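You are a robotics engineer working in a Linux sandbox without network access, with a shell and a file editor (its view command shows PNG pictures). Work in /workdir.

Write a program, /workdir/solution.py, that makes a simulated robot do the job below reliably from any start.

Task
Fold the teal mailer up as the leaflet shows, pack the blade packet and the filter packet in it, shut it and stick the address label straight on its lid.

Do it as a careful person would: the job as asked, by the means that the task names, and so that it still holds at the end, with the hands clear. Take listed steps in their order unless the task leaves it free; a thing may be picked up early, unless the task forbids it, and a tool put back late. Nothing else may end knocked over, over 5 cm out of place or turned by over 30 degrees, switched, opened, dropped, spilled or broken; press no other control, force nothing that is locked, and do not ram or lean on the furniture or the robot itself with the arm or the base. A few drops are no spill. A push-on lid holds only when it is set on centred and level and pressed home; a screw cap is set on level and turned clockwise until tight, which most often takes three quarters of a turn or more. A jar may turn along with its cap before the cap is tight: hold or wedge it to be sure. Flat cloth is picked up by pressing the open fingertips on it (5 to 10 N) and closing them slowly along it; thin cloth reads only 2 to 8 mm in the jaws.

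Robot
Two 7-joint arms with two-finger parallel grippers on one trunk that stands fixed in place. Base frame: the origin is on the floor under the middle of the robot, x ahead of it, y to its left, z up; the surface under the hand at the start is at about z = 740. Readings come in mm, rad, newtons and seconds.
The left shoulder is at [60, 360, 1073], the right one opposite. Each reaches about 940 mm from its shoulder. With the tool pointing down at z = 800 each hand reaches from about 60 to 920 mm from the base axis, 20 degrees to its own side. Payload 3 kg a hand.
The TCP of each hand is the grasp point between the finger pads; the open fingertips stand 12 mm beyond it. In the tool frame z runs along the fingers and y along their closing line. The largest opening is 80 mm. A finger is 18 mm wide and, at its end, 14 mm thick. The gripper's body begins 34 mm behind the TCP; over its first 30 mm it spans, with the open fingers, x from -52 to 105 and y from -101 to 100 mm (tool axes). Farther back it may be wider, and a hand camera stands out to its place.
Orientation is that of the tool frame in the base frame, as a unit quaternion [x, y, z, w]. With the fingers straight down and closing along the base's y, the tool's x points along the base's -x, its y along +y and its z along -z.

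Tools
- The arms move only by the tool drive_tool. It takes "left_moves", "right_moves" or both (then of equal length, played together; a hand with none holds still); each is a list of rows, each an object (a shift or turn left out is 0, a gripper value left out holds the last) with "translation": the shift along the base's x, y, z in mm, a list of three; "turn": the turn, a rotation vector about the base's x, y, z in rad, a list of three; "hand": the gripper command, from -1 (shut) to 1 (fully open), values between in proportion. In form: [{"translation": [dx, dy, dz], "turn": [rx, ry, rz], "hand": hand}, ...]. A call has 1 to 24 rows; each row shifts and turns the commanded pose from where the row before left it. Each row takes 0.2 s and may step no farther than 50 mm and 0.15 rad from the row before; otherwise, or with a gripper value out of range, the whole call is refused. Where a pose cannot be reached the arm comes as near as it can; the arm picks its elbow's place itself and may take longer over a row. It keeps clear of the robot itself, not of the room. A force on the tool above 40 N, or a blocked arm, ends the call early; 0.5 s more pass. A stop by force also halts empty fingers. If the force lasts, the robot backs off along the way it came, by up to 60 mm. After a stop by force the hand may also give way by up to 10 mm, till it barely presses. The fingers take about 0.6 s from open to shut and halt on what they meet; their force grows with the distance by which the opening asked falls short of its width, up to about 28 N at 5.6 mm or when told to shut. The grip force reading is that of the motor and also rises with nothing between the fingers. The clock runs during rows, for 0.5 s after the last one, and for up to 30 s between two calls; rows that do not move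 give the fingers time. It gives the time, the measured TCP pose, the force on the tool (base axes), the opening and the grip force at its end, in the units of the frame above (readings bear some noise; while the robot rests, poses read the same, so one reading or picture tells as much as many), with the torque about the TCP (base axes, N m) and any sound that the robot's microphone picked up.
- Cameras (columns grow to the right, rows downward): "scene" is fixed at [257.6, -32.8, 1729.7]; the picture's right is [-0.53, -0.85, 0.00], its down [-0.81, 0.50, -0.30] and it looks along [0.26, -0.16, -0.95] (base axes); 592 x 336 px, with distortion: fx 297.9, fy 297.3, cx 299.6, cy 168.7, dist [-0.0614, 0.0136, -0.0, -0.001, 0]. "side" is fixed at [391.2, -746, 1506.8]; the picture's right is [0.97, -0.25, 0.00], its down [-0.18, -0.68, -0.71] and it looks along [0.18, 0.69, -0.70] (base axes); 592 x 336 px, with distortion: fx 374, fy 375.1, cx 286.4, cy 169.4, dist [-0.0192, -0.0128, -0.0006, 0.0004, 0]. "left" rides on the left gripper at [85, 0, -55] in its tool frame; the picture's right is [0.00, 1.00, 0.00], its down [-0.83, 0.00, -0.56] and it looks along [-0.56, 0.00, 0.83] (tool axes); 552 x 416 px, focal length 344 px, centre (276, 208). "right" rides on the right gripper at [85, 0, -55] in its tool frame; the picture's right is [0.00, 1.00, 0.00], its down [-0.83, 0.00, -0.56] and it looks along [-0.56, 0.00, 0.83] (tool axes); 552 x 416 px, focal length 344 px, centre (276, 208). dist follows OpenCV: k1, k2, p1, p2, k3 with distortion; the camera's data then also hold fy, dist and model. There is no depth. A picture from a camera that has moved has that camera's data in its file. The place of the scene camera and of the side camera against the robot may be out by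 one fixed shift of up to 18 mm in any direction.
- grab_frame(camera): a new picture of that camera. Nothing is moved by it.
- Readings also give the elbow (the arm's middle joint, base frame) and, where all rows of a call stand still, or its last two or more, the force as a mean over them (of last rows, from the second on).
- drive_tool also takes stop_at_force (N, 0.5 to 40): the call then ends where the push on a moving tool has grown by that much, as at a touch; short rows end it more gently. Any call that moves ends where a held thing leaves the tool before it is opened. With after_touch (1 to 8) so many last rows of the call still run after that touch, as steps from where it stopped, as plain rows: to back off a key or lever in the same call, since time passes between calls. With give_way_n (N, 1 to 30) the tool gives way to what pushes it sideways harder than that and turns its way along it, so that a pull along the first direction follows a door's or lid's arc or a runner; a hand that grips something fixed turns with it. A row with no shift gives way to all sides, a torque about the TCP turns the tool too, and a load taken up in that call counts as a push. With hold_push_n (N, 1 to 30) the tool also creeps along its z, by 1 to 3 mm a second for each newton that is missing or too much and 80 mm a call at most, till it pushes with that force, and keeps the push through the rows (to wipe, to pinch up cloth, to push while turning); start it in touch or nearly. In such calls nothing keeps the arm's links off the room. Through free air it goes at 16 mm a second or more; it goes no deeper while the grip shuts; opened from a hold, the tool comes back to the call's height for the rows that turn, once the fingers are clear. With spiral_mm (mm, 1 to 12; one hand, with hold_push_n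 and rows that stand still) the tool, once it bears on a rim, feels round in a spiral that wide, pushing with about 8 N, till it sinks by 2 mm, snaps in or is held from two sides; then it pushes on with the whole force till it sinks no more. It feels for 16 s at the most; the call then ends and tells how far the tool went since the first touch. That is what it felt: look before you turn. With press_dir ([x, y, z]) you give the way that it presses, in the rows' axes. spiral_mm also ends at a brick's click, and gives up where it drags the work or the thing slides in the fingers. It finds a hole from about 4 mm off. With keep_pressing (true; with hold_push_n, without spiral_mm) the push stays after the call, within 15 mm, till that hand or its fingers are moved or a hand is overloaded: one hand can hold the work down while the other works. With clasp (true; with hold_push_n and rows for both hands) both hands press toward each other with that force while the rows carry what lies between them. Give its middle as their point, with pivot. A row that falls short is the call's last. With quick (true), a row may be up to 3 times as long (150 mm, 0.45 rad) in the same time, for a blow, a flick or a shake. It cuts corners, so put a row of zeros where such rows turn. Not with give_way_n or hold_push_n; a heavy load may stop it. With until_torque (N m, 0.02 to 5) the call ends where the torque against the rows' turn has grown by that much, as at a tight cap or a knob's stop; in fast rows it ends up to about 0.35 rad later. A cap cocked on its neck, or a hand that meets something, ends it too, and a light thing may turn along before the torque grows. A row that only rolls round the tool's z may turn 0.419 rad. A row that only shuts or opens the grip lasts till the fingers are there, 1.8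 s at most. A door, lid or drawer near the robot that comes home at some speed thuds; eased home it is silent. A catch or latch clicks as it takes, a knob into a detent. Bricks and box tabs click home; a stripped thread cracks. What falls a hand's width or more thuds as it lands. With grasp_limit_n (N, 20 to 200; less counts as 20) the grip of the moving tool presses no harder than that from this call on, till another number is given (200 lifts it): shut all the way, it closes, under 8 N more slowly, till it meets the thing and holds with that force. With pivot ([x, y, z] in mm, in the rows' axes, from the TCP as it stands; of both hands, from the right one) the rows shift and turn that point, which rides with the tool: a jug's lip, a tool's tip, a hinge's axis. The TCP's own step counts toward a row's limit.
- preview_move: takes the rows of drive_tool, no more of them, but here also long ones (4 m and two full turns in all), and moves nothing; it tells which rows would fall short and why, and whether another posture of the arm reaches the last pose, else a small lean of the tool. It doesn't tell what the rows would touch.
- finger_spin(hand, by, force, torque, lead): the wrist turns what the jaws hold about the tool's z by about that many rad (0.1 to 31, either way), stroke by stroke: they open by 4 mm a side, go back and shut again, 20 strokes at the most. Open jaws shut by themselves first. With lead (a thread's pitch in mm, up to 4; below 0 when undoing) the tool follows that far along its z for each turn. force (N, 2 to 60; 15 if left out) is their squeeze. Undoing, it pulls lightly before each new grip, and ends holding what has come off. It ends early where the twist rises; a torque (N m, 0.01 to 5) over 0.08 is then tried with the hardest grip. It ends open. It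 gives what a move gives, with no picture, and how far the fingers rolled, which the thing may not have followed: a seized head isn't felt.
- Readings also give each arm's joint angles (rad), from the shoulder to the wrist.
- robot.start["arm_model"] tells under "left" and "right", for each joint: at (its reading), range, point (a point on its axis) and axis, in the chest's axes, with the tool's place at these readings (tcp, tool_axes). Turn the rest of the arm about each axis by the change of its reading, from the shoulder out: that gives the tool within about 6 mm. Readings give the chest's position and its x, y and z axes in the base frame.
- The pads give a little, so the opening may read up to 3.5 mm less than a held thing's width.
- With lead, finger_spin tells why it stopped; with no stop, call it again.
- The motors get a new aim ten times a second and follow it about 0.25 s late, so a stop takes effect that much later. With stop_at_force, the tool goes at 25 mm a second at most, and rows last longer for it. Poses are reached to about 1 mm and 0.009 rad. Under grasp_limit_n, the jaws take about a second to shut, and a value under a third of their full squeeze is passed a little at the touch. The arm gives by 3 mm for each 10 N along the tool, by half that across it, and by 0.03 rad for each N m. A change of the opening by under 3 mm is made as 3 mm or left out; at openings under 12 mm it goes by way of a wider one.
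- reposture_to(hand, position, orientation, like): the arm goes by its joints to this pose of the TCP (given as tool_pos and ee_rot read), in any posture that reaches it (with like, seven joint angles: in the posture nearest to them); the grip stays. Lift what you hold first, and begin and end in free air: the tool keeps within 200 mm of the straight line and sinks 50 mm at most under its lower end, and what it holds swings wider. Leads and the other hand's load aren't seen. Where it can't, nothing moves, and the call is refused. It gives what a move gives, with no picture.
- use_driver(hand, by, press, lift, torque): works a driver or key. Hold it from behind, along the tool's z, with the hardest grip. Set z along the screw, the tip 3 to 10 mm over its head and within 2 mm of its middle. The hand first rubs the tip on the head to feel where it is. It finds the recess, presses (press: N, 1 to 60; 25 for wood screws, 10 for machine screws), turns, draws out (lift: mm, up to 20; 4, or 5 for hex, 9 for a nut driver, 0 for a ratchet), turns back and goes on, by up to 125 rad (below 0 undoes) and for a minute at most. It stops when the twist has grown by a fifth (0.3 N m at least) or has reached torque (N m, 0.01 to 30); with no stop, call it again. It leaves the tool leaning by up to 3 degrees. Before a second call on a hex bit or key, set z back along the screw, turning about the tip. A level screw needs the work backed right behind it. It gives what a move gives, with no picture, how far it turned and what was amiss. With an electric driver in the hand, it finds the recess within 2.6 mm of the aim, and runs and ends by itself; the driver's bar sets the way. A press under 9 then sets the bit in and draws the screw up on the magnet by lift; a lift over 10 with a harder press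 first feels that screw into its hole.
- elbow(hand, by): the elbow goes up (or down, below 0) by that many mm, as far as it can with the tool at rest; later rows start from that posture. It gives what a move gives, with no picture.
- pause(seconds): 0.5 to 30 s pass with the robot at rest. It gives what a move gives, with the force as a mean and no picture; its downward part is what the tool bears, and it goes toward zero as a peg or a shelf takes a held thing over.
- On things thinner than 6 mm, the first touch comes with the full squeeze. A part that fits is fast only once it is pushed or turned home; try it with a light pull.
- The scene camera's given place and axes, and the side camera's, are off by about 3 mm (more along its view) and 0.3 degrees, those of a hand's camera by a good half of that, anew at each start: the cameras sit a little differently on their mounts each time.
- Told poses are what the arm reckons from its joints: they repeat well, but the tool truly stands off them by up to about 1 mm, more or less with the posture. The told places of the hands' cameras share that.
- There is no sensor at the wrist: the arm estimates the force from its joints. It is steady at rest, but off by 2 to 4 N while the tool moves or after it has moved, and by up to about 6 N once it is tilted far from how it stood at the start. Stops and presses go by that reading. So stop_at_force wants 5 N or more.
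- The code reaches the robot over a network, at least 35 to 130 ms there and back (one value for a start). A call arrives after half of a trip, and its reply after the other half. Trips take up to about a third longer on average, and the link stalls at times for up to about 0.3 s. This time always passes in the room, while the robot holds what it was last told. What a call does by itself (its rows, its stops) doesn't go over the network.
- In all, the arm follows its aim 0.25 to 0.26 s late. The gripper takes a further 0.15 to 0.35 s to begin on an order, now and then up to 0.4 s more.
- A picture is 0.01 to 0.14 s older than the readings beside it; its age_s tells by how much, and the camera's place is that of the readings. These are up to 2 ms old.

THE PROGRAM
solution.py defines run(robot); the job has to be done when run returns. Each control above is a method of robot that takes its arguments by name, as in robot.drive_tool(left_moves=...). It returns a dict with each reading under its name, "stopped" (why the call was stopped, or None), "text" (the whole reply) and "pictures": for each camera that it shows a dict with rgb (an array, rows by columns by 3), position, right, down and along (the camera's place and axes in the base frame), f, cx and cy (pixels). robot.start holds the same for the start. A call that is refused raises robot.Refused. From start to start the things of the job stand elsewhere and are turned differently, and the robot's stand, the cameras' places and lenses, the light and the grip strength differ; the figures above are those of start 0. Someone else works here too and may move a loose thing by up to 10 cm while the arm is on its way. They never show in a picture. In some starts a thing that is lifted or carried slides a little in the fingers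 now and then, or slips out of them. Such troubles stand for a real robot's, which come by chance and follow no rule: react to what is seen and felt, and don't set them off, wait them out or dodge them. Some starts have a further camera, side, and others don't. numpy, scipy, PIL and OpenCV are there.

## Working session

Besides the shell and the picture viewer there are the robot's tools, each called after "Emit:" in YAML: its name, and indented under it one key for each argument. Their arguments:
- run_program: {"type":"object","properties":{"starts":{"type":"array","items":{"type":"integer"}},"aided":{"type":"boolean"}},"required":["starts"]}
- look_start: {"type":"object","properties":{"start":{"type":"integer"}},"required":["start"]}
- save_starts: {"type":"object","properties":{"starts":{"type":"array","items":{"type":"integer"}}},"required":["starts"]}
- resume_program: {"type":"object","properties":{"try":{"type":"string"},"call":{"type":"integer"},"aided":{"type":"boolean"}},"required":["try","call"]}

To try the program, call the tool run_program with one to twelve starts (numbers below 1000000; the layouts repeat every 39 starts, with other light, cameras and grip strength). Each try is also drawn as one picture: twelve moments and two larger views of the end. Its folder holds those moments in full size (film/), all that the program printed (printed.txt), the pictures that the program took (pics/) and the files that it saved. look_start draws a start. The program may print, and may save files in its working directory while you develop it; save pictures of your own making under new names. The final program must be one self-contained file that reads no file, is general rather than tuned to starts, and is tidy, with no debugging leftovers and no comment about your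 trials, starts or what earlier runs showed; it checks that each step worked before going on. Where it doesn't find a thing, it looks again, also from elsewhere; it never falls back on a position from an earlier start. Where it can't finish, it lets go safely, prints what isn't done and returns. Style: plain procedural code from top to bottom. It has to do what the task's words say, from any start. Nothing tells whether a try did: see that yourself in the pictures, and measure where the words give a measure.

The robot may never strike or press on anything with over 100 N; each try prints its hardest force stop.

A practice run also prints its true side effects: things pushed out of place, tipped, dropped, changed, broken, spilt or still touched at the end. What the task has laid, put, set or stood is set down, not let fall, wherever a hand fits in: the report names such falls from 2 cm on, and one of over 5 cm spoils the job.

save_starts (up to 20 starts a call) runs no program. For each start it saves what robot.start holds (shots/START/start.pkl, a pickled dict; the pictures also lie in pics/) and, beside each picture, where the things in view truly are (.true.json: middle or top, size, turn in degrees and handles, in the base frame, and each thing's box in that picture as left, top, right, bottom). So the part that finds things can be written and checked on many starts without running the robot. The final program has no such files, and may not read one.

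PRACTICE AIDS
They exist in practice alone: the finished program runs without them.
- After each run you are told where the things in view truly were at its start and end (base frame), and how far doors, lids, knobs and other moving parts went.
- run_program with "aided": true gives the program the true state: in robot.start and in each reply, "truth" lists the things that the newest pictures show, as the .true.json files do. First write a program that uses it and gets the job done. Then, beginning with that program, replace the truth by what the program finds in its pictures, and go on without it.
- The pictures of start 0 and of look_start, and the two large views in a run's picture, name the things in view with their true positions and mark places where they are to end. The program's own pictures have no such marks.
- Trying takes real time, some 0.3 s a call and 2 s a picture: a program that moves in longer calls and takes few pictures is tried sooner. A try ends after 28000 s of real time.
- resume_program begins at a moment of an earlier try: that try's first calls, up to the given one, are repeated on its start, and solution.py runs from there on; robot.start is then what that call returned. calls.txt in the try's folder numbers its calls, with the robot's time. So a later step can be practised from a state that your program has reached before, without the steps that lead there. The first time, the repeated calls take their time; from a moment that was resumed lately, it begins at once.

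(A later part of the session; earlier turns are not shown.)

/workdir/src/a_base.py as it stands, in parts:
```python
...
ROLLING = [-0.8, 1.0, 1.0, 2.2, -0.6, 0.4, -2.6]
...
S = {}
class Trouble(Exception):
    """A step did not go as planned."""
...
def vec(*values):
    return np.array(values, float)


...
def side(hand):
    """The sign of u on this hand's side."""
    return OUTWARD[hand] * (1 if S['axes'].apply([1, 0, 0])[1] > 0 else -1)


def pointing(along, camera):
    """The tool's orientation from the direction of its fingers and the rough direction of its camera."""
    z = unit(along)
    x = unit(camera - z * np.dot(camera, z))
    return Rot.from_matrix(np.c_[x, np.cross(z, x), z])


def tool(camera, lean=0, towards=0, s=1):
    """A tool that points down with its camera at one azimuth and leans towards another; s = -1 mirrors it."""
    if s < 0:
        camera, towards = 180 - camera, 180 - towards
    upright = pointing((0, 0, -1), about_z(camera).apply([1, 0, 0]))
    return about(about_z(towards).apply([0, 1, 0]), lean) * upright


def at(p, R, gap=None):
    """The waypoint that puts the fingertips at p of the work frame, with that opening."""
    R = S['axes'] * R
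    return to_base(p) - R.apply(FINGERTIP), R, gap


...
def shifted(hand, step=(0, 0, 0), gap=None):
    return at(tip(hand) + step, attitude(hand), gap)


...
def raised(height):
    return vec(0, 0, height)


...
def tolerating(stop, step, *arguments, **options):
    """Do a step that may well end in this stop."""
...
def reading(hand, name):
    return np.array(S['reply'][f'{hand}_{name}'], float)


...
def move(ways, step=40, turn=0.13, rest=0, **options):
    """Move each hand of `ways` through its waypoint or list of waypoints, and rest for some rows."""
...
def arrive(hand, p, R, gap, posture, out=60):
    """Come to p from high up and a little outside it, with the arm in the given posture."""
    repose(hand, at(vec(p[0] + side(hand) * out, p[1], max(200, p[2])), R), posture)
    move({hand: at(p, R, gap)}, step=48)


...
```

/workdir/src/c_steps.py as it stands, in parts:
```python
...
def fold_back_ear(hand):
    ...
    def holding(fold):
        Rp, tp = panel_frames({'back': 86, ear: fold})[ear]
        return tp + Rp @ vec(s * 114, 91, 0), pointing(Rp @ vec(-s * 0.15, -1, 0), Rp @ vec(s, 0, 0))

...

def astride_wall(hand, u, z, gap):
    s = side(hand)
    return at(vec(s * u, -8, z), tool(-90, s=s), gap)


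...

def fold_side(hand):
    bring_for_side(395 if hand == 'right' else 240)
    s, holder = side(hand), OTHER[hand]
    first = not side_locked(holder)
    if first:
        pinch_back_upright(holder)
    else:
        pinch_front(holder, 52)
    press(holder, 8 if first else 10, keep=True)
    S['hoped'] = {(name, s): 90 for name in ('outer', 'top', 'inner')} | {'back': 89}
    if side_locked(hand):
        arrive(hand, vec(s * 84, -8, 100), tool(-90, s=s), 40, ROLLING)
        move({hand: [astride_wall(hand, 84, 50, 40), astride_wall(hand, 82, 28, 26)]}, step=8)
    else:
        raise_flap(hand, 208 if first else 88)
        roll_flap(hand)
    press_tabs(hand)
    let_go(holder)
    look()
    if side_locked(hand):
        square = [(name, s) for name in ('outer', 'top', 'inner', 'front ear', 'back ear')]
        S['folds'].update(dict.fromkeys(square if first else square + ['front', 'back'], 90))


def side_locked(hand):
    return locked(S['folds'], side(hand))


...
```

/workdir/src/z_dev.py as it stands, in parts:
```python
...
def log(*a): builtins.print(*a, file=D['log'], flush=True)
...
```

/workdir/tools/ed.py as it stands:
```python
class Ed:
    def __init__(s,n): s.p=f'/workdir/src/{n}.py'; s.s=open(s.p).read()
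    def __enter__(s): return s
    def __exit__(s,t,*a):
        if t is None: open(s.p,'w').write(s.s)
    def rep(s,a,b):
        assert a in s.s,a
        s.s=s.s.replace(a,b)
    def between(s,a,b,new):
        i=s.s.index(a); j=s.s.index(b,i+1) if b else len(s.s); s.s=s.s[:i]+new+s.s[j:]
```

```bash
cd /workdir; cat > /tmp/e.py <<'EOF'
from ed import Ed
with Ed('c_steps') as e:
    e.rep("return tp + Rp @ vec(s * 114, 91, 0), pointing(Rp @ vec(-s * 0.15, -1, 0), Rp @ vec(s, 0, 0))",
          "return tp + Rp @ vec(s * 114, 94, 0), pointing(Rp @ vec(-s * 0.2, -1, 0), Rp @ vec(s, 0, 0))")
    src = open('src/c_steps.py').read()
    a = src.index('def astride_wall'); b = src.index('def fold_side')
    e.rep(src[a:b], '''def astride_wall(hand, u, z, gap, lean=0):
    s = side(hand)
    return at(vec(s * u, -8, z), tool(-90, lean, 0, s), gap)


def catch_flap(hand):
    """Get astride a flap that is already curled: the lower finger pushes it up while the other passes over it."""
    arrive(hand, vec(side(hand) * 120, -8, 130), tool(-90, 35, 0, side(hand)), 80, ROLLING)
    move({hand: [astride_wall(hand, 120, 58, 80, 35), astride_wall(hand, 60, 58, 80, 35)]}, step=10)
    move({hand: [astride_wall(hand, 65, 52, 60, 15), astride_wall(hand, 75, 52, 42)]}, step=5, turn=0.06)


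def roll_flap(hand):
    """Roll the upright flap over the ears."""
    move({hand: [astride_wall(hand, *place) for place in ((91, 98, 10), (82, 85, 26), (77, 68, 42))]}, step=6)


def squeeze_wall(hand):
    """Squeeze the rolled wall shut; the hand rises with the inner wall as its tabs ride over the base."""
    for z in (23, 26, 29, 32):
        tolerating('left the tool', move, {hand: astride_wall(hand, 84.5, z, 0)}, rest=3)
        if reading(hand, 'finger_gap') < 10.5:
            break
    if reading(hand, 'finger_gap') < 5:
        raise Trouble('the side wall is not between the fingers')


def press_tabs(hand):
    """Bend the inner wall down and press the double wall home, until both of its tabs have clicked into their slots."""
    S['clicks'] = 0
    move({hand: [astride_wall(hand, *place) for place in ((77, 50, 42), (79, 36, 34), (82, 28, 26))]}, step=5)
    move({hand: astride_wall(hand, 82, 22, 26)}, step=3, rest=2)
    tolerating('left the tool', move, {hand: astride_wall(hand, 82, 22, 16)}, rest=3)
    for again in range(4):
        squeeze_wall(hand)
        for gap, newtons in ((13, 12), (7, 20), (14, 22 + 2 * again)):
            tolerating('left the tool', grip, hand, gap)
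            tolerating('left the tool', press, hand, newtons)
        if S['clicks'] >= 2:
            break
    S['latched'][hand] = S['clicks'] >= 2
    move({hand: shifted(hand, raised(4), 24)}, rest=3)
    move({hand: shifted(hand, raised(80))})


''')
    e.rep('''    if side_locked(hand):
        arrive(hand, vec(s * 84, -8, 100), tool(-90, s=s), 40, ROLLING)
        move({hand: [astride_wall(hand, 84, 50, 40), astride_wall(hand, 82, 28, 26)]}, step=8)
    else:
''', '''    if S['folds']['top', s] > 28:
        catch_flap(hand)
    else:
''')
EOF
PYTHONPATH=tools python /tmp/e.py; grep -n "def locked" -A6 src/a_fit.py; sed -n '/^def fit_mailer/,/^def /p' src/a_fit.py; tools/mkres 071_start208 345
```

```text
244:def locked(folds, s):
245-    outer, top, inner = (folds[name, s] for name in ('outer', 'top', 'inner'))
246-    return outer > 80 and outer + top + inner > 250
247-
248-
249-def cut_edge_clue(name, values, views):
250-    """How well the top of an ear or a wing lies along a line of brown cut card."""
def fit_mailer(pose, folds, hoped, views, reach, turn):
    """The mailer's pose and folds in these views, or None if it is not within this reach and turn of the pose."""
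    views = with_clues(views, teal)
    for view in views:
        view['lines'] = -cv2.erode(view['clue'], np.ones((3, 3), np.uint8))
    fits = []
    for guess in [folds | hoped] + [folds] * bool(hoped):
        values = vec(*pose, *[guess[name] for name in FOLDS])
        values = search(mailer_shape, values, views, reach, pose[2] + np.arange(-turn, turn + 1, 5), 10)
        for _ in range(2 * bool(hoped)):
            values, _ = refine(mailer_shape, values, leeway(values, hoped), views, (6, 4, 2))
            values = best_folds(values, views, hoped)
        values, match = refine(mailer_shape, values, leeway(values, hoped), views)
        score = cover(mailer_shape, values, views) + sum(cut_edge_clue(name, values, views) for name in hoped)
        fits.append((score - 150 * len(fits), match, values))
    _, match, values = max(fits, key=lambda fit: fit[0])
    S['match'] = match
    if match > 0.45:
        return vec(*values[:2], wrap(values[2])), dict(zip(FOLDS, values[3:]))
1917 solution.py
state of call 345
```

Emit:
resume_program:
  try: "071_start208"
  call: 345
  aided: true

```text
start 208: the program ran to its end; ended at 1134 s after 239 calls; force stops 1, the hardest at 40 N; side effects: none; picture: runs/072_start208/film.png
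truly, at the start (base frame, mm): teal mailer middle [591.0, -22.0, 741.0], turned -69.0 degrees; blade packet middle [840.0, 194.0, 748.0], turned 27.0 degrees; teal mailer inside top [595.0, -21.0, 743.0], turned -69.0 degrees; filter packet middle [635.0, 200.0, 748.0], turned -27.0 degrees; address label middle [772.0, -424.0, 815.0], turned -116.0 degrees; red charging lead middle [603.0, 305.0, 743.0]; teal mailer left inner wall middle [526.0, 147.0, 741.0], turned to 0.0 degrees (shut 90.0, open 0.0); teal mailer left wall top middle [537.0, 118.0, 741.0], turned to 0.0 degrees (shut 90.0, open 0.0); teal mailer right front ear middle [553.0, -153.0, 741.0], turned to -0.0 degrees (shut 90.0, open 0.0); red charging lead middle [603.0, 413.0, 743.0]; teal mailer right inner wall middle [656.0, -192.0, 741.0], turned to 0.0 degrees (shut 90.0, open 0.0); teal mailer right wall top middle [644.0, -162.0, 741.0], turned to 0.0 degrees (shut 90.0, open 0.0); yellow charging plug middle [724.0, 281.0, 746.0], turned -90.0 degrees; teal mailer left back ear middle [628.0, 108.0, 741.0], turned to 0.0 degrees (shut 90.0, open 0.0); teal mailer left outer wall middle [549.0, 87.0, 741.0], turned to -0.0 degrees (shut 90.0, open 0.0); teal mailer right outer wall middle [633.0, -132.0, 741.0], turned to -0.0 degrees (shut 90.0, open 0.0)
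truly, at the end (base frame, mm): teal mailer middle [541.0, -45.0, 741.0], turned 87.0 degrees; blade packet middle [512.0, -42.0, 751.0], turned -92.0 degrees; teal mailer inside top [537.0, -45.0, 743.0], turned 87.0 degrees; filter packet middle [556.0, -45.0, 751.0], turned 87.0 degrees; address label middle [539.0, -26.0, 799.0], turned -94.0 degrees; teal mailer left wall top middle [536.0, -130.0, 800.0], turned to 88.3 degrees (shut 90.0, open 0.0); teal mailer right wall top middle [546.0, 40.0, 800.0], turned to 89.0 degrees (shut 90.0, open 0.0); teal mailer left outer wall middle [536.0, -133.0, 771.0], turned to 89.5 degrees (shut 90.0, open 0.0); teal mailer left lid wing middle [536.0, -121.0, 776.0], turned to 92.5 degrees (shut 90.0, open 0.0); teal mailer left inner wall middle [537.0, -126.0, 771.0], turned to 91.0 degrees (shut 90.0, open 0.0); teal mailer right outer wall middle [546.0, 44.0, 771.0], turned to 89.5 degrees (shut 90.0, open 0.0); teal mailer left front ear middle [567.0, -132.0, 769.0], turned to 89.5 degrees (shut 90.0, open 0.0); teal mailer right lid wing middle [545.0, 32.0, 776.0], turned to 90.3 degrees (shut 90.0, open 0.0); teal mailer left back ear middle [507.0, -128.0, 769.0], turned to 89.5 degrees (shut 90.0, open 0.0); teal mailer right inner wall middle [546.0, 36.0, 771.0], turned to 90.3 degrees (shut 90.0, open 0.0); teal mailer right back ear middle [516.0, 42.0, 769.0], turned to 89.5 degrees (shut 90.0, open 0.0)
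truly, parts that move: teal mailer left inner wall turns from 90 (shut) to 0 (open) degrees: 0 at the start, 0 to 110.2 on the way, 91 at the end; teal mailer left wall top turns from 90 (shut) to 0 (open) degrees: 0 at the start, 0 to 99.2 on the way, 88.3 at the end; teal mailer right front ear turns from 90 (shut) to 0 (open) degrees: -0 at the start, -50.1 to 149.3 on the way, 89.5 at the end; teal mailer right inner wall turns from 90 (shut) to 0 (open) degrees: 0 at the start, -0.1 to 102.1 on the way, 90.3 at the end; teal mailer right wall top turns from 90 (shut) to 0 (open) degrees: 0 at the start, -0.1 to 98.6 on the way, 89 at the end; teal mailer left back ear turns from 90 (shut) to 0 (open) degrees: 0 at the start, -1.9 to 135.7 on the way, 89.5 at the end; teal mailer left outer wall turns from 90 (shut) to 0 (open) degrees: -0 at the start, -0 to 90.5 on the way, 89.5 at the end; teal mailer right outer wall turns from 90 (shut) to 0 (open) degrees: -0 at the start, -0 to 90.4 on the way, 89.5 at the end
350 732s make_room (561 -41 90) e(-15 4 3) m0.73 fr=89 ba=89 li=-80 tu=105 fe+=90 be+=90 o+=90 t+=90 i+=90 w+=91 fe-=85 be-=78 o-=52 t-=52 i-=52 w-=94 i-:52/60
489 999s held [1. 1. 2.] m0.73
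503 1029s on lid e(-2 -1 1) m1.00
   ! 531 dab_label/press:300 stopped in row 3 (left hand): the force on the tool passed i 
Trouble with pressing the label down: stopped in row 3 (left hand): F 40 N
539 1076s on lid e(-2 -1 2) m1.00
The mailer is folded, packed, shut and labelled.
```

```bash
cd /workdir; cat > tools/W <<'EOF'
#!/bin/bash
grep -E "catch_flap|roll_flap|press_tabs|tolerating|squeeze" /workdir/runs/$1/log.txt | sed 's/ q[-0-9.,]*//g' | sed -E 's/(fr|ba|li|tu|fe[+-]|be[+-]|w[+-])=-?[0-9]+ ?//g; s/ [0-9]+s [a-z_]*\// /; s/box[^|]*\|//' | cut -c1-170
EOF
chmod +x tools/W; tools/W 072_start208; tools/L 072_start208 505 536 150
```

```text
357 arrive:342 | l(51 -55 35) F(-1 -0 8) g2.8 | r(-121 -9 130) F(-0 2 1) g80.0 |  o+=90 t+=89 i+=90 o-=51 t-=55 i-=60 
358 catch_flap:1356 | l(51 -55 35) F(-1 0 10) g2.8 | r(-61 -8 58) F(-2 2 -1) g80.0 |  o+=90 t+=89 i+=90 o-=88 t-=54 i-=60 
359 catch_flap:1357 | l(53 -56 35) F(1 1 10) g2.8 | r(-74 -8 52) F(0 1 1) g42.4 |  o+=90 t+=89 i+=90 o-=85 t-=55 i-=60 
360 press_tabs:1378 | l(52 -56 35) F(1 0 9) g2.8 | r(-81 -7 29) F(2 2 2) g26.0 |  o+=90 t+=89 i+=90 o-=88 t-=74 i-=82 
361 press_tabs:1379 | l(52 -56 35) F(-1 0 8) g2.8 | r(-82 -8 22) F(1 2 2) g26.0 |  o+=90 t+=89 i+=90 o-=88 t-=76 i-=85 
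362 tolerating:232 | l(52 -56 35) F(-0 1 9) g2.8 | r(-82 -7 23) F(-1 1 2) g17.2 |  o+=90 t+=89 i+=90 o-=90 t-=77 i-=92 
363 tolerating:232 | l(53 -56 35) F(2 1 11) g2.8 | r(-86 -7 23) F(-1 1 1) g9.2 |  o+=90 t+=89 i+=90 o-=90 t-=70 i-=110 
364 grip:313 | l(53 -56 34) F(2 1 11) g2.8 | r(-84 -8 24) F(0 3 4) g14.4 |  o+=90 t+=89 i+=90 o-=89 t-=73 i-=100 
365 press:300 | l(53 -56 34) F(1 0 10) g2.8 | r(-84 -8 20) F(2 -0 7) g14.8 |  o+=90 t+=89 i+=90 o-=89 t-=73 i-=100 
366 grip:313 | l(53 -56 35) F(2 0 11) g2.8 | r(-86 -8 19) F(-2 2 6) g9.2 |  o+=90 t+=89 i+=90 o-=90 t-=71 i-=109 
367 press:300 | l(53 -56 34) F(1 -0 10) g2.8 | r(-86 -9 16) F(-5 3 19) g9.6 |  o+=90 t+=89 i+=90 o-=90 t-=80 i-=100  heard: click, click
368 grip:313 | l(53 -56 34) F(1 -0 10) g2.8 | r(-85 -9 15) F(-4 3 16) g14.4 |  o+=90 t+=89 i+=90 o-=90 t-=89 i-=92 
369 press:300 | l(53 -56 34) F(1 -1 9) g2.8 | r(-85 -9 15) F(-5 5 23) g14.4 |  o+=90 t+=89 i+=90 o-=90 t-=90 i-=91 
370 press_tabs:1389 | l(53 -56 34) F(1 0 10) g2.8 | r(-84 -9 15) F(-2 1 12) g24.4 |  o+=90 t+=89 i+=90 o-=90 t-=88 i-=91 
371 press_tabs:1390 | l(53 -56 34) F(2 -0 10) g2.8 | r(-85 -7 90) F(1 1 -0) g24.4 |  o+=90 t+=89 i+=90 o-=90 t-=88 i-=91 
405 tolerating:232 | l(1 0 17) F(0 -0 0) g32.8 |  o+=90 t+=89 i+=90 o-=90 i-=91 
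430 tolerating:232 | l(-0 1 17) F(-1 -0 -1) g61.2 |  o+=90 t+=89 i+=90 o-=90 t-=88 i-=91 
505 1035s _run_code/dab_label:1722 | l(-0 20 89) F(1 0 -1) g0.0 | box(20 2) y87 z1 t0 | fr=89 ba=91 li=92 tu=88 fe+=90 be+=90 o+=90 t+=89 i+=90 w+=90 
506 1036s _run_code/dab_label:1725 | l(-10 12 65) F(1 0 0) g0.0 | box(20 2) y87 z1 t0 | fr=89 ba=91 li=92 tu=88 fe+=90 be+=90 o+=90 t+=89 i+=90 w+=90 
507 1038s dab_label/press:300 | l(-10 12 60) F(-1 -3 8) g0.0 | box(20 2) y87 z1 t0 | fr=89 ba=91 li=91 tu=88 fe+=90 be+=90 o+=90 t+=89 i+=90 w+=90 w-=
508 1038s _run_code/dab_label:1727 | l(-10 12 69) F(1 1 -1) g0.0 | box(20 2) y87 z1 t0 | fr=89 ba=91 li=91 tu=88 fe+=90 be+=90 o+=90 t+=89 i+=90 w+=90
509 1040s _run_code/dab_label:1725 | l(10 12 66) F(0 1 -0) g0.0 | box(20 2) y87 z1 t0 | fr=89 ba=91 li=91 tu=88 fe+=90 be+=90 o+=90 t+=89 i+=90 w+=90 
510 1041s dab_label/press:300 | l(10 13 59) F(-2 -2 8) g0.0 | box(21 2) y87 z1 t0 | fr=89 ba=91 li=91 tu=88 fe+=90 be+=90 o+=90 t+=89 i+=90 w+=90 w-=9
511 1042s _run_code/dab_label:1727 | l(10 12 68) F(-0 2 -1) g0.0 | box(21 2) y87 z1 t0 | fr=89 ba=91 li=91 tu=88 fe+=90 o+=90 t+=89 i+=90 w+=90 t-=88 
512 1044s _run_code/dab_label:1725 | l(-10 25 65) F(-1 1 -1) g0.0 | box(21 2) y87 z1 t0 | fr=89 ba=91 li=91 tu=88 fe+=90 be+=90 o+=90 t+=89 i+=90 w+=9
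513 1045s dab_label/press:300 | l(-10 24 59) F(-3 -3 9) g0.0 | box(21 3) y87 z1 t0 | fr=89 ba=91 li=91 tu=88 fe+=90 be+=90 o+=90 t+=89 i+=90 w+=90 w-=
514 1046s _run_code/dab_label:1727 | l(-10 24 68) F(-2 1 -0) g0.0 | box(21 3) y87 z1 t0 | fr=89 ba=91 li=91 tu=88 fe+=90 be+=90 o+=90 t+=89 i+=90 w+=9
515 1047s _run_code/dab_label:1725 | l(10 24 66) F(1 1 1) g0.0 | box(21 3) y87 z1 t0 | fr=89 ba=91 li=91 tu=88 fe+=90 o+=90 t+=89 i+=90 w+=90 t-=88 w-
516 1049s dab_label/press:300 | l(11 24 59) F(-2 -2 9) g0.0 | box(21 3) y87 z1 t0 | fr=89 ba=91 li=91 tu=88 fe+=90 o+=90 t+=89 i+=90 w+=90 t-=88 w-=92
517 1050s _run_code/dab_label:1727 | l(11 24 68) F(1 2 0) g0.0 | box(21 3) y87 z1 t0 | fr=89 ba=91 li=91 tu=88 fe+=90 o+=90 t+=89 i+=90 w+=90 t-=88 w-
518 1051s _run_code/dab_label:1725 | l(-10 -1 65) F(-0 1 -1) g0.0 | box(21 3) y87 z1 t0 | fr=89 ba=91 li=91 tu=88 fe+=90 be+=90 o+=90 t+=89 i+=90 w+=9
519 1053s dab_label/press:300 | l(-10 -0 60) F(-2 -1 7) g0.0 | box(21 4) y87 z1 t0 | fr=89 ba=91 li=91 tu=88 fe+=90 be+=90 o+=90 t+=89 i+=90 w+=90 w-=
520 1053s _run_code/dab_label:1727 | l(-11 -0 69) F(-0 -0 -2) g0.0 | box(21 4) y87 z1 t0 | fr=89 ba=91 li=91 tu=88 fe+=90 be+=90 o+=90 t+=89 i+=90 w+=
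521 1055s _run_code/dab_label:1725 | l(11 -1 65) F(-0 1 0) g0.0 | box(21 4) y87 z1 t0 | fr=89 ba=91 li=91 tu=88 fe+=90 be+=90 o+=90 t+=89 i+=90 w+=90 
522 1056s dab_label/press:300 | l(11 -1 60) F(-1 0 7) g0.0 | box(21 3) y87 z1 t0 | fr=89 ba=91 li=91 tu=88 fe+=90 be+=90 o+=90 t+=89 i+=90 w+=90 w-=92
523 1057s _run_code/dab_label:1727 | l(10 -1 70) F(0 2 -0) g0.0 | box(21 3) y87 z1 t0 | fr=89 ba=91 li=91 tu=88 fe+=90 be+=90 o+=90 t+=89 i+=90 w+=90 
524 1058s _run_code/dab_label:1725 | l(-10 -13 64) F(-0 0 -1) g0.0 | box(21 3) y87 z1 t0 | fr=89 ba=91 li=91 tu=88 fe+=90 be+=90 o+=90 t+=89 i+=90 w+=
525 1060s dab_label/press:300 | l(-10 -13 61) F(0 -1 8) g0.0 | box(21 3) y87 z1 t0 | fr=89 ba=91 li=91 tu=88 fe+=90 be+=90 o+=90 t+=89 i+=90 w+=90 w-=
526 1061s _run_code/dab_label:1727 | l(-10 -13 69) F(1 1 -1) g0.0 | box(21 3) y87 z1 t0 | fr=89 ba=91 li=91 tu=88 fe+=90 be+=90 o+=90 t+=89 i+=90 w+=9
527 1062s _run_code/dab_label:1725 | l(10 -13 66) F(1 -0 -0) g0.0 | box(21 3) y87 z1 t0 | fr=89 ba=91 li=91 tu=88 be+=90 o+=90 t+=89 i+=90 w+=90 t-=88
528 1064s dab_label/press:300 | l(10 -13 61) F(-1 -1 8) g0.0 | box(22 4) y87 z1 t0 | fr=89 ba=91 li=91 tu=88 fe+=90 be+=90 o+=90 t+=89 i+=90 w+=90 w-=
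529 1064s _run_code/dab_label:1727 | l(9 -13 70) F(0 0 -1) g0.0 | box(22 4) y87 z1 t0 | fr=89 ba=91 li=91 tu=88 be+=90 o+=90 t+=89 i+=90 w+=90 t-=88 w
530 1066s _run_code/dab_label:1725 | l(-9 -27 65) F(1 2 -2) g0.0 | box(22 4) y87 z1 t0 | fr=89 ba=91 li=91 tu=88 fe+=90 be+=90 o+=90 t+=89 i+=90 w+=90
531 1067s dab_label/press:300 | l(-10 -27 62) F(-0 1 -0) g10.0 | box(22 4) y87 z1 t0 | fr=89 ba=91 li=91 tu=88 fe+=90 be+=90 o+=90 t+=89 i+=90 w+=90 w
532 1069s withdraw/grip:313 | l(-10 -27 62) F(-0 1 -1) g29.6 | box(22 4) y87 z1 t0 | fr=89 ba=91 li=91 tu=88 fe+=90 be+=90 o+=90 t+=89 i+=90 w+=90 w-=
533 1070s _run_code/withdraw:384 | l(-9 -12 140) F(1 1 -0) g29.6 | box(22 4) y87 z1 t0 | fr=89 ba=91 li=91 tu=88 fe+=90 be+=90 o+=90 t+=89 i+=90 w+=90
534 1071s withdraw/rise:323 | l(-9 -13 200) F(0 1 -1) g29.6 | box(22 4) y87 z1 t0 | fr=89 ba=91 li=91 tu=88 fe+=90 be+=90 o+=90 t+=89 i+=90 w+=90 t-=8
535 1073s from_any/attempt:329 | l(240 12 310) F(-1 0 -0) g29.6 | box(-3 -2) y87 z1 t0 | be+=90 o+=90 t+=89 i+=90 w+=90 fe-=90 be-=90 o-=90 t-=88 i-=9
536 1074s from_any/attempt:329 | r(-240 -12 310) F(0 1 2) g79.6 | box(-3 -2) y87 z1 t0 | be+=90 o+=90 t+=89 i+=90 w+=90 fe-=90 be-=90 o-=90 t-=88 i-=9
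```

```bash
cd /workdir; tools/mkdev
```

```text
1909 solution.py
```

Emit:
run_program:
  starts: [221,222,223,225,226,227,228,229,231,232,233]
  aided: true

```text
start 221: the program ran to its end; ended at 1138 s after 569 calls; force stops 1, the hardest at 40 N; side effects: none; picture: runs/073_start221/film.png
truly, at the start (base frame, mm): teal mailer middle [433.0, -33.0, 741.0], turned -86.0 degrees; blade packet middle [571.0, 187.0, 748.0], turned 8.0 degrees; teal mailer inside top [437.0, -32.0, 743.0], turned -86.0 degrees; filter packet middle [383.0, 232.0, 748.0], turned -21.0 degrees; address label middle [570.0, -335.0, 815.0], turned -83.0 degrees; red charging lead middle [453.0, 355.0, 743.0]; yellow charging plug middle [574.0, 331.0, 746.0], turned -90.0 degrees; teal mailer left inner wall middle [419.0, 148.0, 741.0], turned to 0.0 degrees (shut 90.0, open 0.0); teal mailer left wall top middle [422.0, 117.0, 741.0], turned to 0.0 degrees (shut 90.0, open 0.0); yellow charging plug middle [574.0, 379.0, 746.0], turned -90.0 degrees; label feeder middle [615.0, -330.0, 777.0], turned -83.0 degrees; teal mailer left back ear middle [506.0, 82.0, 741.0], turned to 0.0 degrees (shut 90.0, open 0.0); teal mailer left outer wall middle [424.0, 85.0, 741.0], turned to -0.0 degrees (shut 90.0, open 0.0); teal mailer left lid wing middle [590.0, 78.0, 741.0], turned to 0.0 degrees (shut 90.0, open 0.0); yellow charging plug middle [574.0, 439.0, 746.0], turned -90.0 degrees; teal mailer right inner wall middle [448.0, -214.0, 741.0], turned to 0.0 degrees (shut 90.0, open 0.0)
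truly, at the end (base frame, mm): teal mailer middle [529.0, -41.0, 741.0], turned 87.0 degrees; blade packet middle [500.0, -40.0, 751.0], turned -92.0 degrees; teal mailer inside top [525.0, -41.0, 743.0], turned 87.0 degrees; filter packet middle [545.0, -43.0, 751.0], turned 87.0 degrees; address label middle [527.0, -20.0, 799.0], turned -93.0 degrees; label feeder middle [615.0, -330.0, 777.0], turned -83.0 degrees; teal mailer left wall top middle [525.0, -126.0, 800.0], turned to 89.2 degrees (shut 90.0, open 0.0); teal mailer right wall top middle [534.0, 44.0, 800.0], turned to 88.8 degrees (shut 90.0, open 0.0); teal mailer left outer wall middle [525.0, -130.0, 771.0], turned to 89.5 degrees (shut 90.0, open 0.0); teal mailer left lid wing middle [525.0, -117.0, 776.0], turned to 92.4 degrees (shut 90.0, open 0.0); teal mailer right outer wall middle [534.0, 47.0, 771.0], turned to 89.5 degrees (shut 90.0, open 0.0); teal mailer right lid wing middle [532.0, 35.0, 776.0], turned to 92.3 degrees (shut 90.0, open 0.0); teal mailer left inner wall middle [525.0, -123.0, 771.0], turned to 90.1 degrees (shut 90.0, open 0.0); teal mailer left front ear middle [556.0, -128.0, 769.0], turned to 89.5 degrees (shut 90.0, open 0.0); teal mailer right inner wall middle [533.0, 40.0, 771.0], turned to 90.5 degrees (shut 90.0, open 0.0); teal mailer right back ear middle [504.0, 45.0, 769.0], turned to 89.5 degrees (shut 90.0, open 0.0)
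truly, parts that move: teal mailer left inner wall turns from 90 (shut) to 0 (open) degrees: 0 at the start, 0 to 103.8 on the way, 90.1 at the end; teal mailer left wall top turns from 90 (shut) to 0 (open) degrees: 0 at the start, 0 to 99 on the way, 89.2 at the end; teal mailer left back ear turns from 90 (shut) to 0 (open) degrees: 0 at the start, -4 to 135.2 on the way, 89.5 at the end; teal mailer left outer wall turns from 90 (shut) to 0 (open) degrees: -0 at the start, -0 to 90.5 on the way, 89.5 at the end; teal mailer left lid wing turns from 90 (shut) to 0 (open) degrees: 0 at the start, 0 to 155.3 on the way, 92.4 at the end; teal mailer right inner wall turns from 90 (shut) to 0 (open) degrees: 0 at the start, -0.3 to 105.2 on the way, 90.5 at the end; teal mailer right wall top turns from 90 (shut) to 0 (open) degrees: 0 at the start, -0.4 to 99.2 on the way, 88.8 at the end; teal mailer right back ear turns from 90 (shut) to 0 (open) degrees: 0 at the start, -1.1 to 135.5 on the way, 89.5 at the end
11 17s edge 314 [433. -32. -86.] e(-0 1 -0) mount [-1.   1.2] [-1.8 -1. ]
   ! 76 fold_at_edge/sweep:1185 stopped in row 12 (right hand): the force on the tool passed 
Trouble with folding the front: stopped in row 12 (right hand): F 40 N
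510 1050s held [0. 2. 1.] m0.70
524 1080s on lid e(-2 1 2) m1.00
The mailer is folded, packed, shut and labelled.

start 222: the program ran to its end; ended at 1117 s after 532 calls; force stops 0; side effects: none; picture: runs/073_start222/film.png
truly, at the start (base frame, mm): teal mailer middle [530.0, -113.0, 741.0], turned -117.0 degrees; blade packet middle [719.0, 226.0, 748.0], turned -46.0 degrees; teal mailer inside top [533.0, -115.0, 743.0], turned -117.0 degrees; filter packet middle [510.0, 112.0, 748.0], turned 173.0 degrees; address label middle [676.0, -344.0, 815.0], turned -109.0 degrees; yellow charging plug middle [674.0, 331.0, 746.0], turned -90.0 degrees; yellow charging plug middle [674.0, 379.0, 746.0], turned -90.0 degrees; red charging lead middle [553.0, 355.0, 743.0]; teal mailer left inner wall middle [614.0, 48.0, 741.0], turned to 0.0 degrees (shut 90.0, open 0.0); yellow charging plug middle [674.0, 439.0, 746.0], turned -90.0 degrees; teal mailer right outer wall middle [476.0, -218.0, 741.0], turned to -0.0 degrees (shut 90.0, open 0.0); teal mailer right wall top middle [461.0, -246.0, 741.0], turned to 0.0 degrees (shut 90.0, open 0.0); teal mailer right back ear middle [552.0, -247.0, 741.0], turned to 0.0 degrees (shut 90.0, open 0.0); teal mailer right inner wall middle [446.0, -274.0, 741.0], turned to 0.0 degrees (shut 90.0, open 0.0); teal mailer left wall top middle [599.0, 20.0, 741.0], turned to 0.0 degrees (shut 90.0, open 0.0); teal mailer right front ear middle [407.0, -172.0, 741.0], turned to -0.0 degrees (shut 90.0, open 0.0)
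truly, at the end (base frame, mm): teal mailer middle [534.0, -42.0, 741.0], turned 86.0 degrees; blade packet middle [506.0, -37.0, 751.0], turned -94.0 degrees; teal mailer inside top [530.0, -41.0, 743.0], turned 86.0 degrees; filter packet middle [551.0, -40.0, 751.0], turned -94.0 degrees; address label middle [532.0, -22.0, 799.0], turned -94.0 degrees; teal mailer left wall top middle [528.0, -127.0, 800.0], turned to 88.3 degrees (shut 90.0, open 0.0); teal mailer right wall top middle [540.0, 43.0, 800.0], turned to 88.4 degrees (shut 90.0, open 0.0); teal mailer left outer wall middle [528.0, -130.0, 771.0], turned to 89.5 degrees (shut 90.0, open 0.0); teal mailer right outer wall middle [541.0, 47.0, 771.0], turned to 89.5 degrees (shut 90.0, open 0.0); teal mailer left lid wing middle [528.0, -118.0, 776.0], turned to 92.4 degrees (shut 90.0, open 0.0); teal mailer right lid wing middle [539.0, 34.0, 776.0], turned to 91.9 degrees (shut 90.0, open 0.0); teal mailer left front ear middle [559.0, -129.0, 769.0], turned to 89.5 degrees (shut 90.0, open 0.0); teal mailer left inner wall middle [528.0, -123.0, 771.0], turned to 91.0 degrees (shut 90.0, open 0.0); teal mailer right inner wall middle [540.0, 39.0, 771.0], turned to 90.9 degrees (shut 90.0, open 0.0); teal mailer right back ear middle [511.0, 45.0, 769.0], turned to 89.5 degrees (shut 90.0, open 0.0); teal mailer left back ear middle [498.0, -124.0, 769.0], turned to 89.5 degrees (shut 90.0, open 0.0)
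truly, parts that move: teal mailer left inner wall turns from 90 (shut) to 0 (open) degrees: 0 at the start, 0 to 109 on the way, 91 at the end; teal mailer right outer wall turns from 90 (shut) to 0 (open) degrees: -0 at the start, -1.5 to 90.4 on the way, 89.5 at the end; teal mailer right wall top turns from 90 (shut) to 0 (open) degrees: 0 at the start, -0.2 to 98.9 on the way, 88.4 at the end; teal mailer right back ear turns from 90 (shut) to 0 (open) degrees: 0 at the start, -1 to 134.3 on the way, 89.5 at the end; teal mailer right inner wall turns from 90 (shut) to 0 (open) degrees: 0 at the start, -0.1 to 110 on the way, 90.9 at the end; teal mailer left wall top turns from 90 (shut) to 0 (open) degrees: 0 at the start, 0 to 98.8 on the way, 88.3 at the end; teal mailer right front ear turns from 90 (shut) to 0 (open) degrees: -0 at the start, -55.8 to 148.8 on the way, 89.5 at the end; teal mailer back wall turns from 90 (shut) to 0 (open) degrees: -0 at the start, -0.1 to 137 on the way, 91.2 at the end
11 18s edge 416 [ 530. -112. -117.] e(-0 2 0) mount [-0.4  0.1] [-0.5 -1.9]
380 829s blade [491. 233.   0.] e(1 0 0) m0.66
473 1022s held [ 1.  0. -0.] m0.69
487 1054s on lid e(-2 0 2) m1.00
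The mailer is folded, packed, shut and labelled.

start 223: the program ran to its end; ended at 1086 s after 526 calls; force stops 0; side effects: none; picture: runs/073_start223/film.png
truly, at the start (base frame, mm): teal mailer middle [602.0, -66.0, 741.0], turned -54.0 degrees; blade packet middle [546.0, 209.0, 748.0], turned 49.0 degrees; teal mailer inside top [605.0, -64.0, 743.0], turned -54.0 degrees; filter packet middle [796.0, 308.0, 748.0], turned -163.0 degrees; address label middle [559.0, -330.0, 815.0], turned -114.0 degrees; label feeder middle [600.0, -348.0, 777.0], turned -114.0 degrees; teal mailer left lid wing middle [677.0, 110.0, 741.0], turned to 0.0 degrees (shut 90.0, open 0.0); teal mailer left back ear middle [604.0, 70.0, 741.0], turned to 0.0 degrees (shut 90.0, open 0.0); teal mailer left inner wall middle [495.0, 80.0, 741.0], turned to 0.0 degrees (shut 90.0, open 0.0); red charging lead middle [603.0, 405.0, 743.0]; teal mailer right front ear middle [600.0, -202.0, 741.0], turned to -0.0 degrees (shut 90.0, open 0.0); teal mailer left wall top middle [514.0, 55.0, 741.0], turned to -0.0 degrees (shut 90.0, open 0.0); teal mailer left outer wall middle [533.0, 29.0, 741.0], turned to -0.0 degrees (shut 90.0, open 0.0); yellow charging plug middle [724.0, 381.0, 746.0], turned -90.0 degrees; teal mailer front wall middle [535.0, -115.0, 741.0], turned to 0.0 degrees (shut 90.0, open 0.0); yellow charging plug middle [724.0, 429.0, 746.0], turned -90.0 degrees
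truly, at the end (base frame, mm): teal mailer middle [537.0, -41.0, 741.0], turned 88.0 degrees; blade packet middle [509.0, -40.0, 751.0], turned 88.0 degrees; teal mailer inside top [533.0, -41.0, 743.0], turned 88.0 degrees; filter packet middle [551.0, -41.0, 751.0], turned -91.0 degrees; address label middle [535.0, -18.0, 799.0], turned -92.0 degrees; label feeder middle [600.0, -348.0, 777.0], turned -114.0 degrees; teal mailer left wall top middle [534.0, -126.0, 800.0], turned to 88.2 degrees (shut 90.0, open 0.0); teal mailer right wall top middle [541.0, 44.0, 800.0], turned to 88.3 degrees (shut 90.0, open 0.0); teal mailer left outer wall middle [534.0, -130.0, 771.0], turned to 89.5 degrees (shut 90.0, open 0.0); teal mailer left lid wing middle [533.0, -117.0, 776.0], turned to 93.0 degrees (shut 90.0, open 0.0); teal mailer right outer wall middle [541.0, 47.0, 771.0], turned to 89.5 degrees (shut 90.0, open 0.0); teal mailer left inner wall middle [534.0, -123.0, 771.0], turned to 91.1 degrees (shut 90.0, open 0.0); teal mailer left front ear middle [564.0, -128.0, 769.0], turned to 89.5 degrees (shut 90.0, open 0.0); teal mailer right lid wing middle [540.0, 35.0, 776.0], turned to 92.4 degrees (shut 90.0, open 0.0); teal mailer right inner wall middle [541.0, 40.0, 771.0], turned to 91.0 degrees (shut 90.0, open 0.0); teal mailer left back ear middle [504.0, -125.0, 769.0], turned to 89.5 degrees (shut 90.0, open 0.0)
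truly, parts that move: teal mailer left lid wing turns from 90 (shut) to 0 (open) degrees: 0 at the start, 0 to 156.8 on the way, 93 at the end; teal mailer left back ear turns from 90 (shut) to 0 (open) degrees: 0 at the start, -0.8 to 134.8 on the way, 89.5 at the end; teal mailer left inner wall turns from 90 (shut) to 0 (open) degrees: 0 at the start, 0 to 108.4 on the way, 91.1 at the end; teal mailer right front ear turns from 90 (shut) to 0 (open) degrees: -0 at the start, -53.6 to 149 on the way, 89.5 at the end; teal mailer left wall top turns from 90 (shut) to 0 (open) degrees: -0 at the start, -0 to 99.1 on the way, 88.2 at the end; teal mailer left outer wall turns from 90 (shut) to 0 (open) degrees: -0 at the start, -0 to 90.5 on the way, 89.5 at the end; teal mailer front wall turns from 90 (shut) to 0 (open) degrees: 0 at the start, 0 to 153.3 on the way, 89.3 at the end; teal mailer right outer wall turns from 90 (shut) to 0 (open) degrees: -0 at the start, -1.2 to 90.5 on the way, 89.5 at the end
11 18s edge 465 [603. -66. -54.] e(1 0 -0) mount [-2.   0.2] [-1.8 -0.2]
467 995s held [5. 1. 0.] m0.78
481 1026s on lid e(-1 1 2) m1.00
The mailer is folded, packed, shut and labelled.

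start 225: the program ran to its end; ended at 1091 s after 539 calls; force stops 0; side effects: none; picture: runs/073_start225/film.png
truly, at the start (base frame, mm): teal mailer middle [728.0, 52.0, 741.0], turned 75.0 degrees; blade packet middle [629.0, 313.0, 748.0], turned -176.0 degrees; teal mailer inside top [724.0, 53.0, 743.0], turned 75.0 degrees; filter packet middle [785.0, 358.0, 748.0], turned -96.0 degrees; address label middle [651.0, -228.0, 815.0], turned -112.0 degrees; red charging lead middle [603.0, 505.0, 743.0]; yellow charging plug middle [724.0, 481.0, 746.0], turned -90.0 degrees; teal mailer left back ear middle [621.0, -32.0, 741.0], turned to 0.0 degrees (shut 90.0, open 0.0); teal mailer left lid wing middle [543.0, -1.0, 741.0], turned to 0.0 degrees (shut 90.0, open 0.0); label feeder middle [693.0, -245.0, 777.0], turned -112.0 degrees; teal mailer left inner wall middle [682.0, -123.0, 741.0], turned to 0.0 degrees (shut 90.0, open 0.0); teal mailer left wall top middle [690.0, -93.0, 741.0], turned to 0.0 degrees (shut 90.0, open 0.0); teal mailer right lid wing middle [593.0, 189.0, 741.0], turned to 0.0 degrees (shut 90.0, open 0.0); yellow charging plug middle [724.0, 529.0, 746.0], turned -90.0 degrees; teal mailer left outer wall middle [698.0, -61.0, 741.0], turned to -0.0 degrees (shut 90.0, open 0.0); red charging lead middle [603.0, 613.0, 743.0]
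truly, at the end (base frame, mm): teal mailer middle [535.0, 0.0, 741.0], turned 86.0 degrees; blade packet middle [504.0, 2.0, 751.0], turned 86.0 degrees; teal mailer inside top [531.0, 0.0, 743.0], turned 86.0 degrees; address label middle [532.0, 19.0, 799.0], turned -93.0 degrees; teal mailer left wall top middle [529.0, -85.0, 800.0], turned to 88.5 degrees (shut 90.0, open 0.0); teal mailer right wall top middle [540.0, 85.0, 800.0], turned to 88.3 degrees (shut 90.0, open 0.0); teal mailer left outer wall middle [529.0, -89.0, 771.0], turned to 89.5 degrees (shut 90.0, open 0.0); teal mailer right outer wall middle [541.0, 88.0, 771.0], turned to 89.5 degrees (shut 90.0, open 0.0); label feeder middle [693.0, -245.0, 777.0], turned -112.0 degrees; teal mailer left lid wing middle [529.0, -77.0, 776.0], turned to 89.5 degrees (shut 90.0, open 0.0); teal mailer right lid wing middle [539.0, 76.0, 776.0], turned to 91.9 degrees (shut 90.0, open 0.0); teal mailer left front ear middle [560.0, -87.0, 769.0], turned to 89.5 degrees (shut 90.0, open 0.0); teal mailer left inner wall middle [529.0, -82.0, 771.0], turned to 90.8 degrees (shut 90.0, open 0.0); teal mailer right inner wall middle [540.0, 81.0, 771.0], turned to 91.0 degrees (shut 90.0, open 0.0); teal mailer right back ear middle [511.0, 87.0, 769.0], turned to 89.5 degrees (shut 90.0, open 0.0); teal mailer left back ear middle [499.0, -83.0, 769.0], turned to 89.5 degrees (shut 90.0, open 0.0)
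truly, parts that move: teal mailer left back ear turns from 90 (shut) to 0 (open) degrees: 0 at the start, -0.5 to 135.9 on the way, 89.5 at the end; teal mailer left lid wing turns from 90 (shut) to 0 (open) degrees: 0 at the start, 0 to 152.6 on the way, 89.5 at the end; teal mailer left inner wall turns from 90 (shut) to 0 (open) degrees: 0 at the start, 0 to 111.4 on the way, 90.8 at the end; teal mailer left wall top turns from 90 (shut) to 0 (open) degrees: 0 at the start, 0 to 98.8 on the way, 88.5 at the end; teal mailer right lid wing turns from 90 (shut) to 0 (open) degrees: 0 at the start, 0 to 154.5 on the way, 91.9 at the end; teal mailer left outer wall turns from 90 (shut) to 0 (open) degrees: -0 at the start, -0.2 to 90.4 on the way, 89.5 at the end; teal mailer back wall turns from 90 (shut) to 0 (open) degrees: -0 at the start, -0.1 to 134 on the way, 91.3 at the end; teal mailer lid turns from 90 (shut) to 0 (open) degrees: -0 at the start, -131.3 to 91.5 on the way, 91.3 at the end
11 18s edge 463 [726.  51.  75.] e(-2 -1 -0) mount [-0.1 -0.6] [-1.5 -2.8]
480 1002s held [ 2. -2. -0.] m0.77
494 1032s on lid e(-3 -1 3) m1.00
The mailer is folded, packed, shut and labelled.

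start 226: the program ran to its end; ended at 1078 s after 529 calls; force stops 0; side effects: none; picture: runs/073_start226/film.png
truly, at the start (base frame, mm): teal mailer middle [595.0, -122.0, 741.0], turned -90.0 degrees; blade packet middle [574.0, 214.0, 748.0], turned 47.0 degrees; teal mailer inside top [599.0, -122.0, 743.0], turned -90.0 degrees; filter packet middle [721.0, 181.0, 748.0], turned -72.0 degrees; address label middle [614.0, -404.0, 815.0], turned -94.0 degrees; label feeder middle [659.0, -408.0, 777.0], turned -94.0 degrees; teal mailer right inner wall middle [596.0, -304.0, 741.0], turned to 0.0 degrees (shut 90.0, open 0.0); teal mailer right wall top middle [596.0, -272.0, 741.0], turned to 0.0 degrees (shut 90.0, open 0.0); teal mailer right outer wall middle [595.0, -240.0, 741.0], turned to -0.0 degrees (shut 90.0, open 0.0); teal mailer right front ear middle [514.0, -231.0, 741.0], turned to -0.0 degrees (shut 90.0, open 0.0); red charging lead middle [603.0, 355.0, 743.0]; yellow charging plug middle [724.0, 331.0, 746.0], turned -90.0 degrees; teal mailer right back ear middle [677.0, -230.0, 741.0], turned to 0.0 degrees (shut 90.0, open 0.0); yellow charging plug middle [724.0, 379.0, 746.0], turned -90.0 degrees; teal mailer front wall middle [512.0, -123.0, 741.0], turned to 0.0 degrees (shut 90.0, open 0.0); teal mailer left inner wall middle [594.0, 59.0, 741.0], turned to 0.0 degrees (shut 90.0, open 0.0)
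truly, at the end (base frame, mm): teal mailer middle [537.0, -43.0, 741.0], turned 86.0 degrees; blade packet middle [506.0, -43.0, 751.0], turned 87.0 degrees; teal mailer inside top [533.0, -42.0, 743.0], turned 86.0 degrees; address label middle [536.0, -24.0, 799.0], turned -94.0 degrees; teal mailer right wall top middle [542.0, 43.0, 800.0], turned to 89.1 degrees (shut 90.0, open 0.0); teal mailer left wall top middle [531.0, -128.0, 800.0], turned to 89.0 degrees (shut 90.0, open 0.0); teal mailer right outer wall middle [543.0, 46.0, 771.0], turned to 89.5 degrees (shut 90.0, open 0.0); teal mailer left outer wall middle [531.0, -131.0, 771.0], turned to 89.5 degrees (shut 90.0, open 0.0); teal mailer right lid wing middle [541.0, 33.0, 776.0], turned to 93.1 degrees (shut 90.0, open 0.0); teal mailer left lid wing middle [531.0, -119.0, 776.0], turned to 90.0 degrees (shut 90.0, open 0.0); teal mailer right inner wall middle [542.0, 39.0, 771.0], turned to 90.2 degrees (shut 90.0, open 0.0); teal mailer right back ear middle [513.0, 44.0, 769.0], turned to 89.5 degrees (shut 90.0, open 0.0); teal mailer left front ear middle [562.0, -130.0, 769.0], turned to 89.5 degrees (shut 90.0, open 0.0); teal mailer left inner wall middle [531.0, -124.0, 771.0], turned to 90.3 degrees (shut 90.0, open 0.0); teal mailer right front ear middle [573.0, 40.0, 769.0], turned to 89.5 degrees (shut 90.0, open 0.0); teal mailer left back ear middle [501.0, -125.0, 769.0], turned to 89.5 degrees (shut 90.0, open 0.0)
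truly, parts that move: teal mailer right inner wall turns from 90 (shut) to 0 (open) degrees: 0 at the start, -0.3 to 109.1 on the way, 90.2 at the end; teal mailer right wall top turns from 90 (shut) to 0 (open) degrees: 0 at the start, -0.4 to 99.1 on the way, 89.1 at the end; teal mailer right outer wall turns from 90 (shut) to 0 (open) degrees: -0 at the start, -0.2 to 90.4 on the way, 89.5 at the end; teal mailer right front ear turns from 90 (shut) to 0 (open) degrees: -0 at the start, -54.2 to 151.2 on the way, 89.5 at the end; teal mailer right back ear turns from 90 (shut) to 0 (open) degrees: 0 at the start, -1.4 to 135.5 on the way, 89.5 at the end; teal mailer front wall turns from 90 (shut) to 0 (open) degrees: 0 at the start, 0 to 153.5 on the way, 89.2 at the end; teal mailer left inner wall turns from 90 (shut) to 0 (open) degrees: 0 at the start, 0 to 108.1 on the way, 90.3 at the end; teal mailer left wall top turns from 90 (shut) to 0 (open) degrees: 0 at the start, 0 to 98.9 on the way, 89 at the end
11 18s edge 465 [ 595. -123.  -90.] e(0 -1 0) mount [ 1.  -2.4] [-4.  1.]
470 987s held [ 1. -4.  1.] m0.76
484 1018s on lid e(-1 -2 2) m1.00
The mailer is folded, packed, shut and labelled.

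start 227: the program ran to its end; ended at 734 s after 352 calls; force stops 0; side effects: none; picture: runs/073_start227/film.png
truly, at the start (base frame, mm): teal mailer middle [542.0, -45.0, 741.0], turned -93.0 degrees; blade packet middle [558.0, 264.0, 748.0], turned 160.0 degrees; teal mailer inside top [546.0, -45.0, 743.0], turned -93.0 degrees; filter packet middle [704.0, 206.0, 748.0], turned 163.0 degrees; address label middle [722.0, -280.0, 815.0], turned -65.0 degrees; teal mailer left inner wall middle [552.0, 137.0, 741.0], turned to 0.0 degrees (shut 90.0, open 0.0); teal mailer left wall top middle [550.0, 105.0, 741.0], turned to 0.0 degrees (shut 90.0, open 0.0); teal mailer left front ear middle [466.0, 68.0, 741.0], turned to -0.0 degrees (shut 90.0, open 0.0); teal mailer left outer wall middle [548.0, 73.0, 741.0], turned to -0.0 degrees (shut 90.0, open 0.0); teal mailer left back ear middle [629.0, 59.0, 741.0], turned to 0.0 degrees (shut 90.0, open 0.0); teal mailer front wall middle [459.0, -40.0, 741.0], turned to 0.0 degrees (shut 90.0, open 0.0); label feeder middle [763.0, -261.0, 777.0], turned -65.0 degrees; teal mailer right inner wall middle [532.0, -226.0, 741.0], turned to 0.0 degrees (shut 90.0, open 0.0); red charging lead middle [553.0, 405.0, 743.0]; teal mailer right wall top middle [534.0, -194.0, 741.0], turned to 0.0 degrees (shut 90.0, open 0.0); teal mailer right back ear middle [617.0, -158.0, 741.0], turned to 0.0 degrees (shut 90.0, open 0.0)
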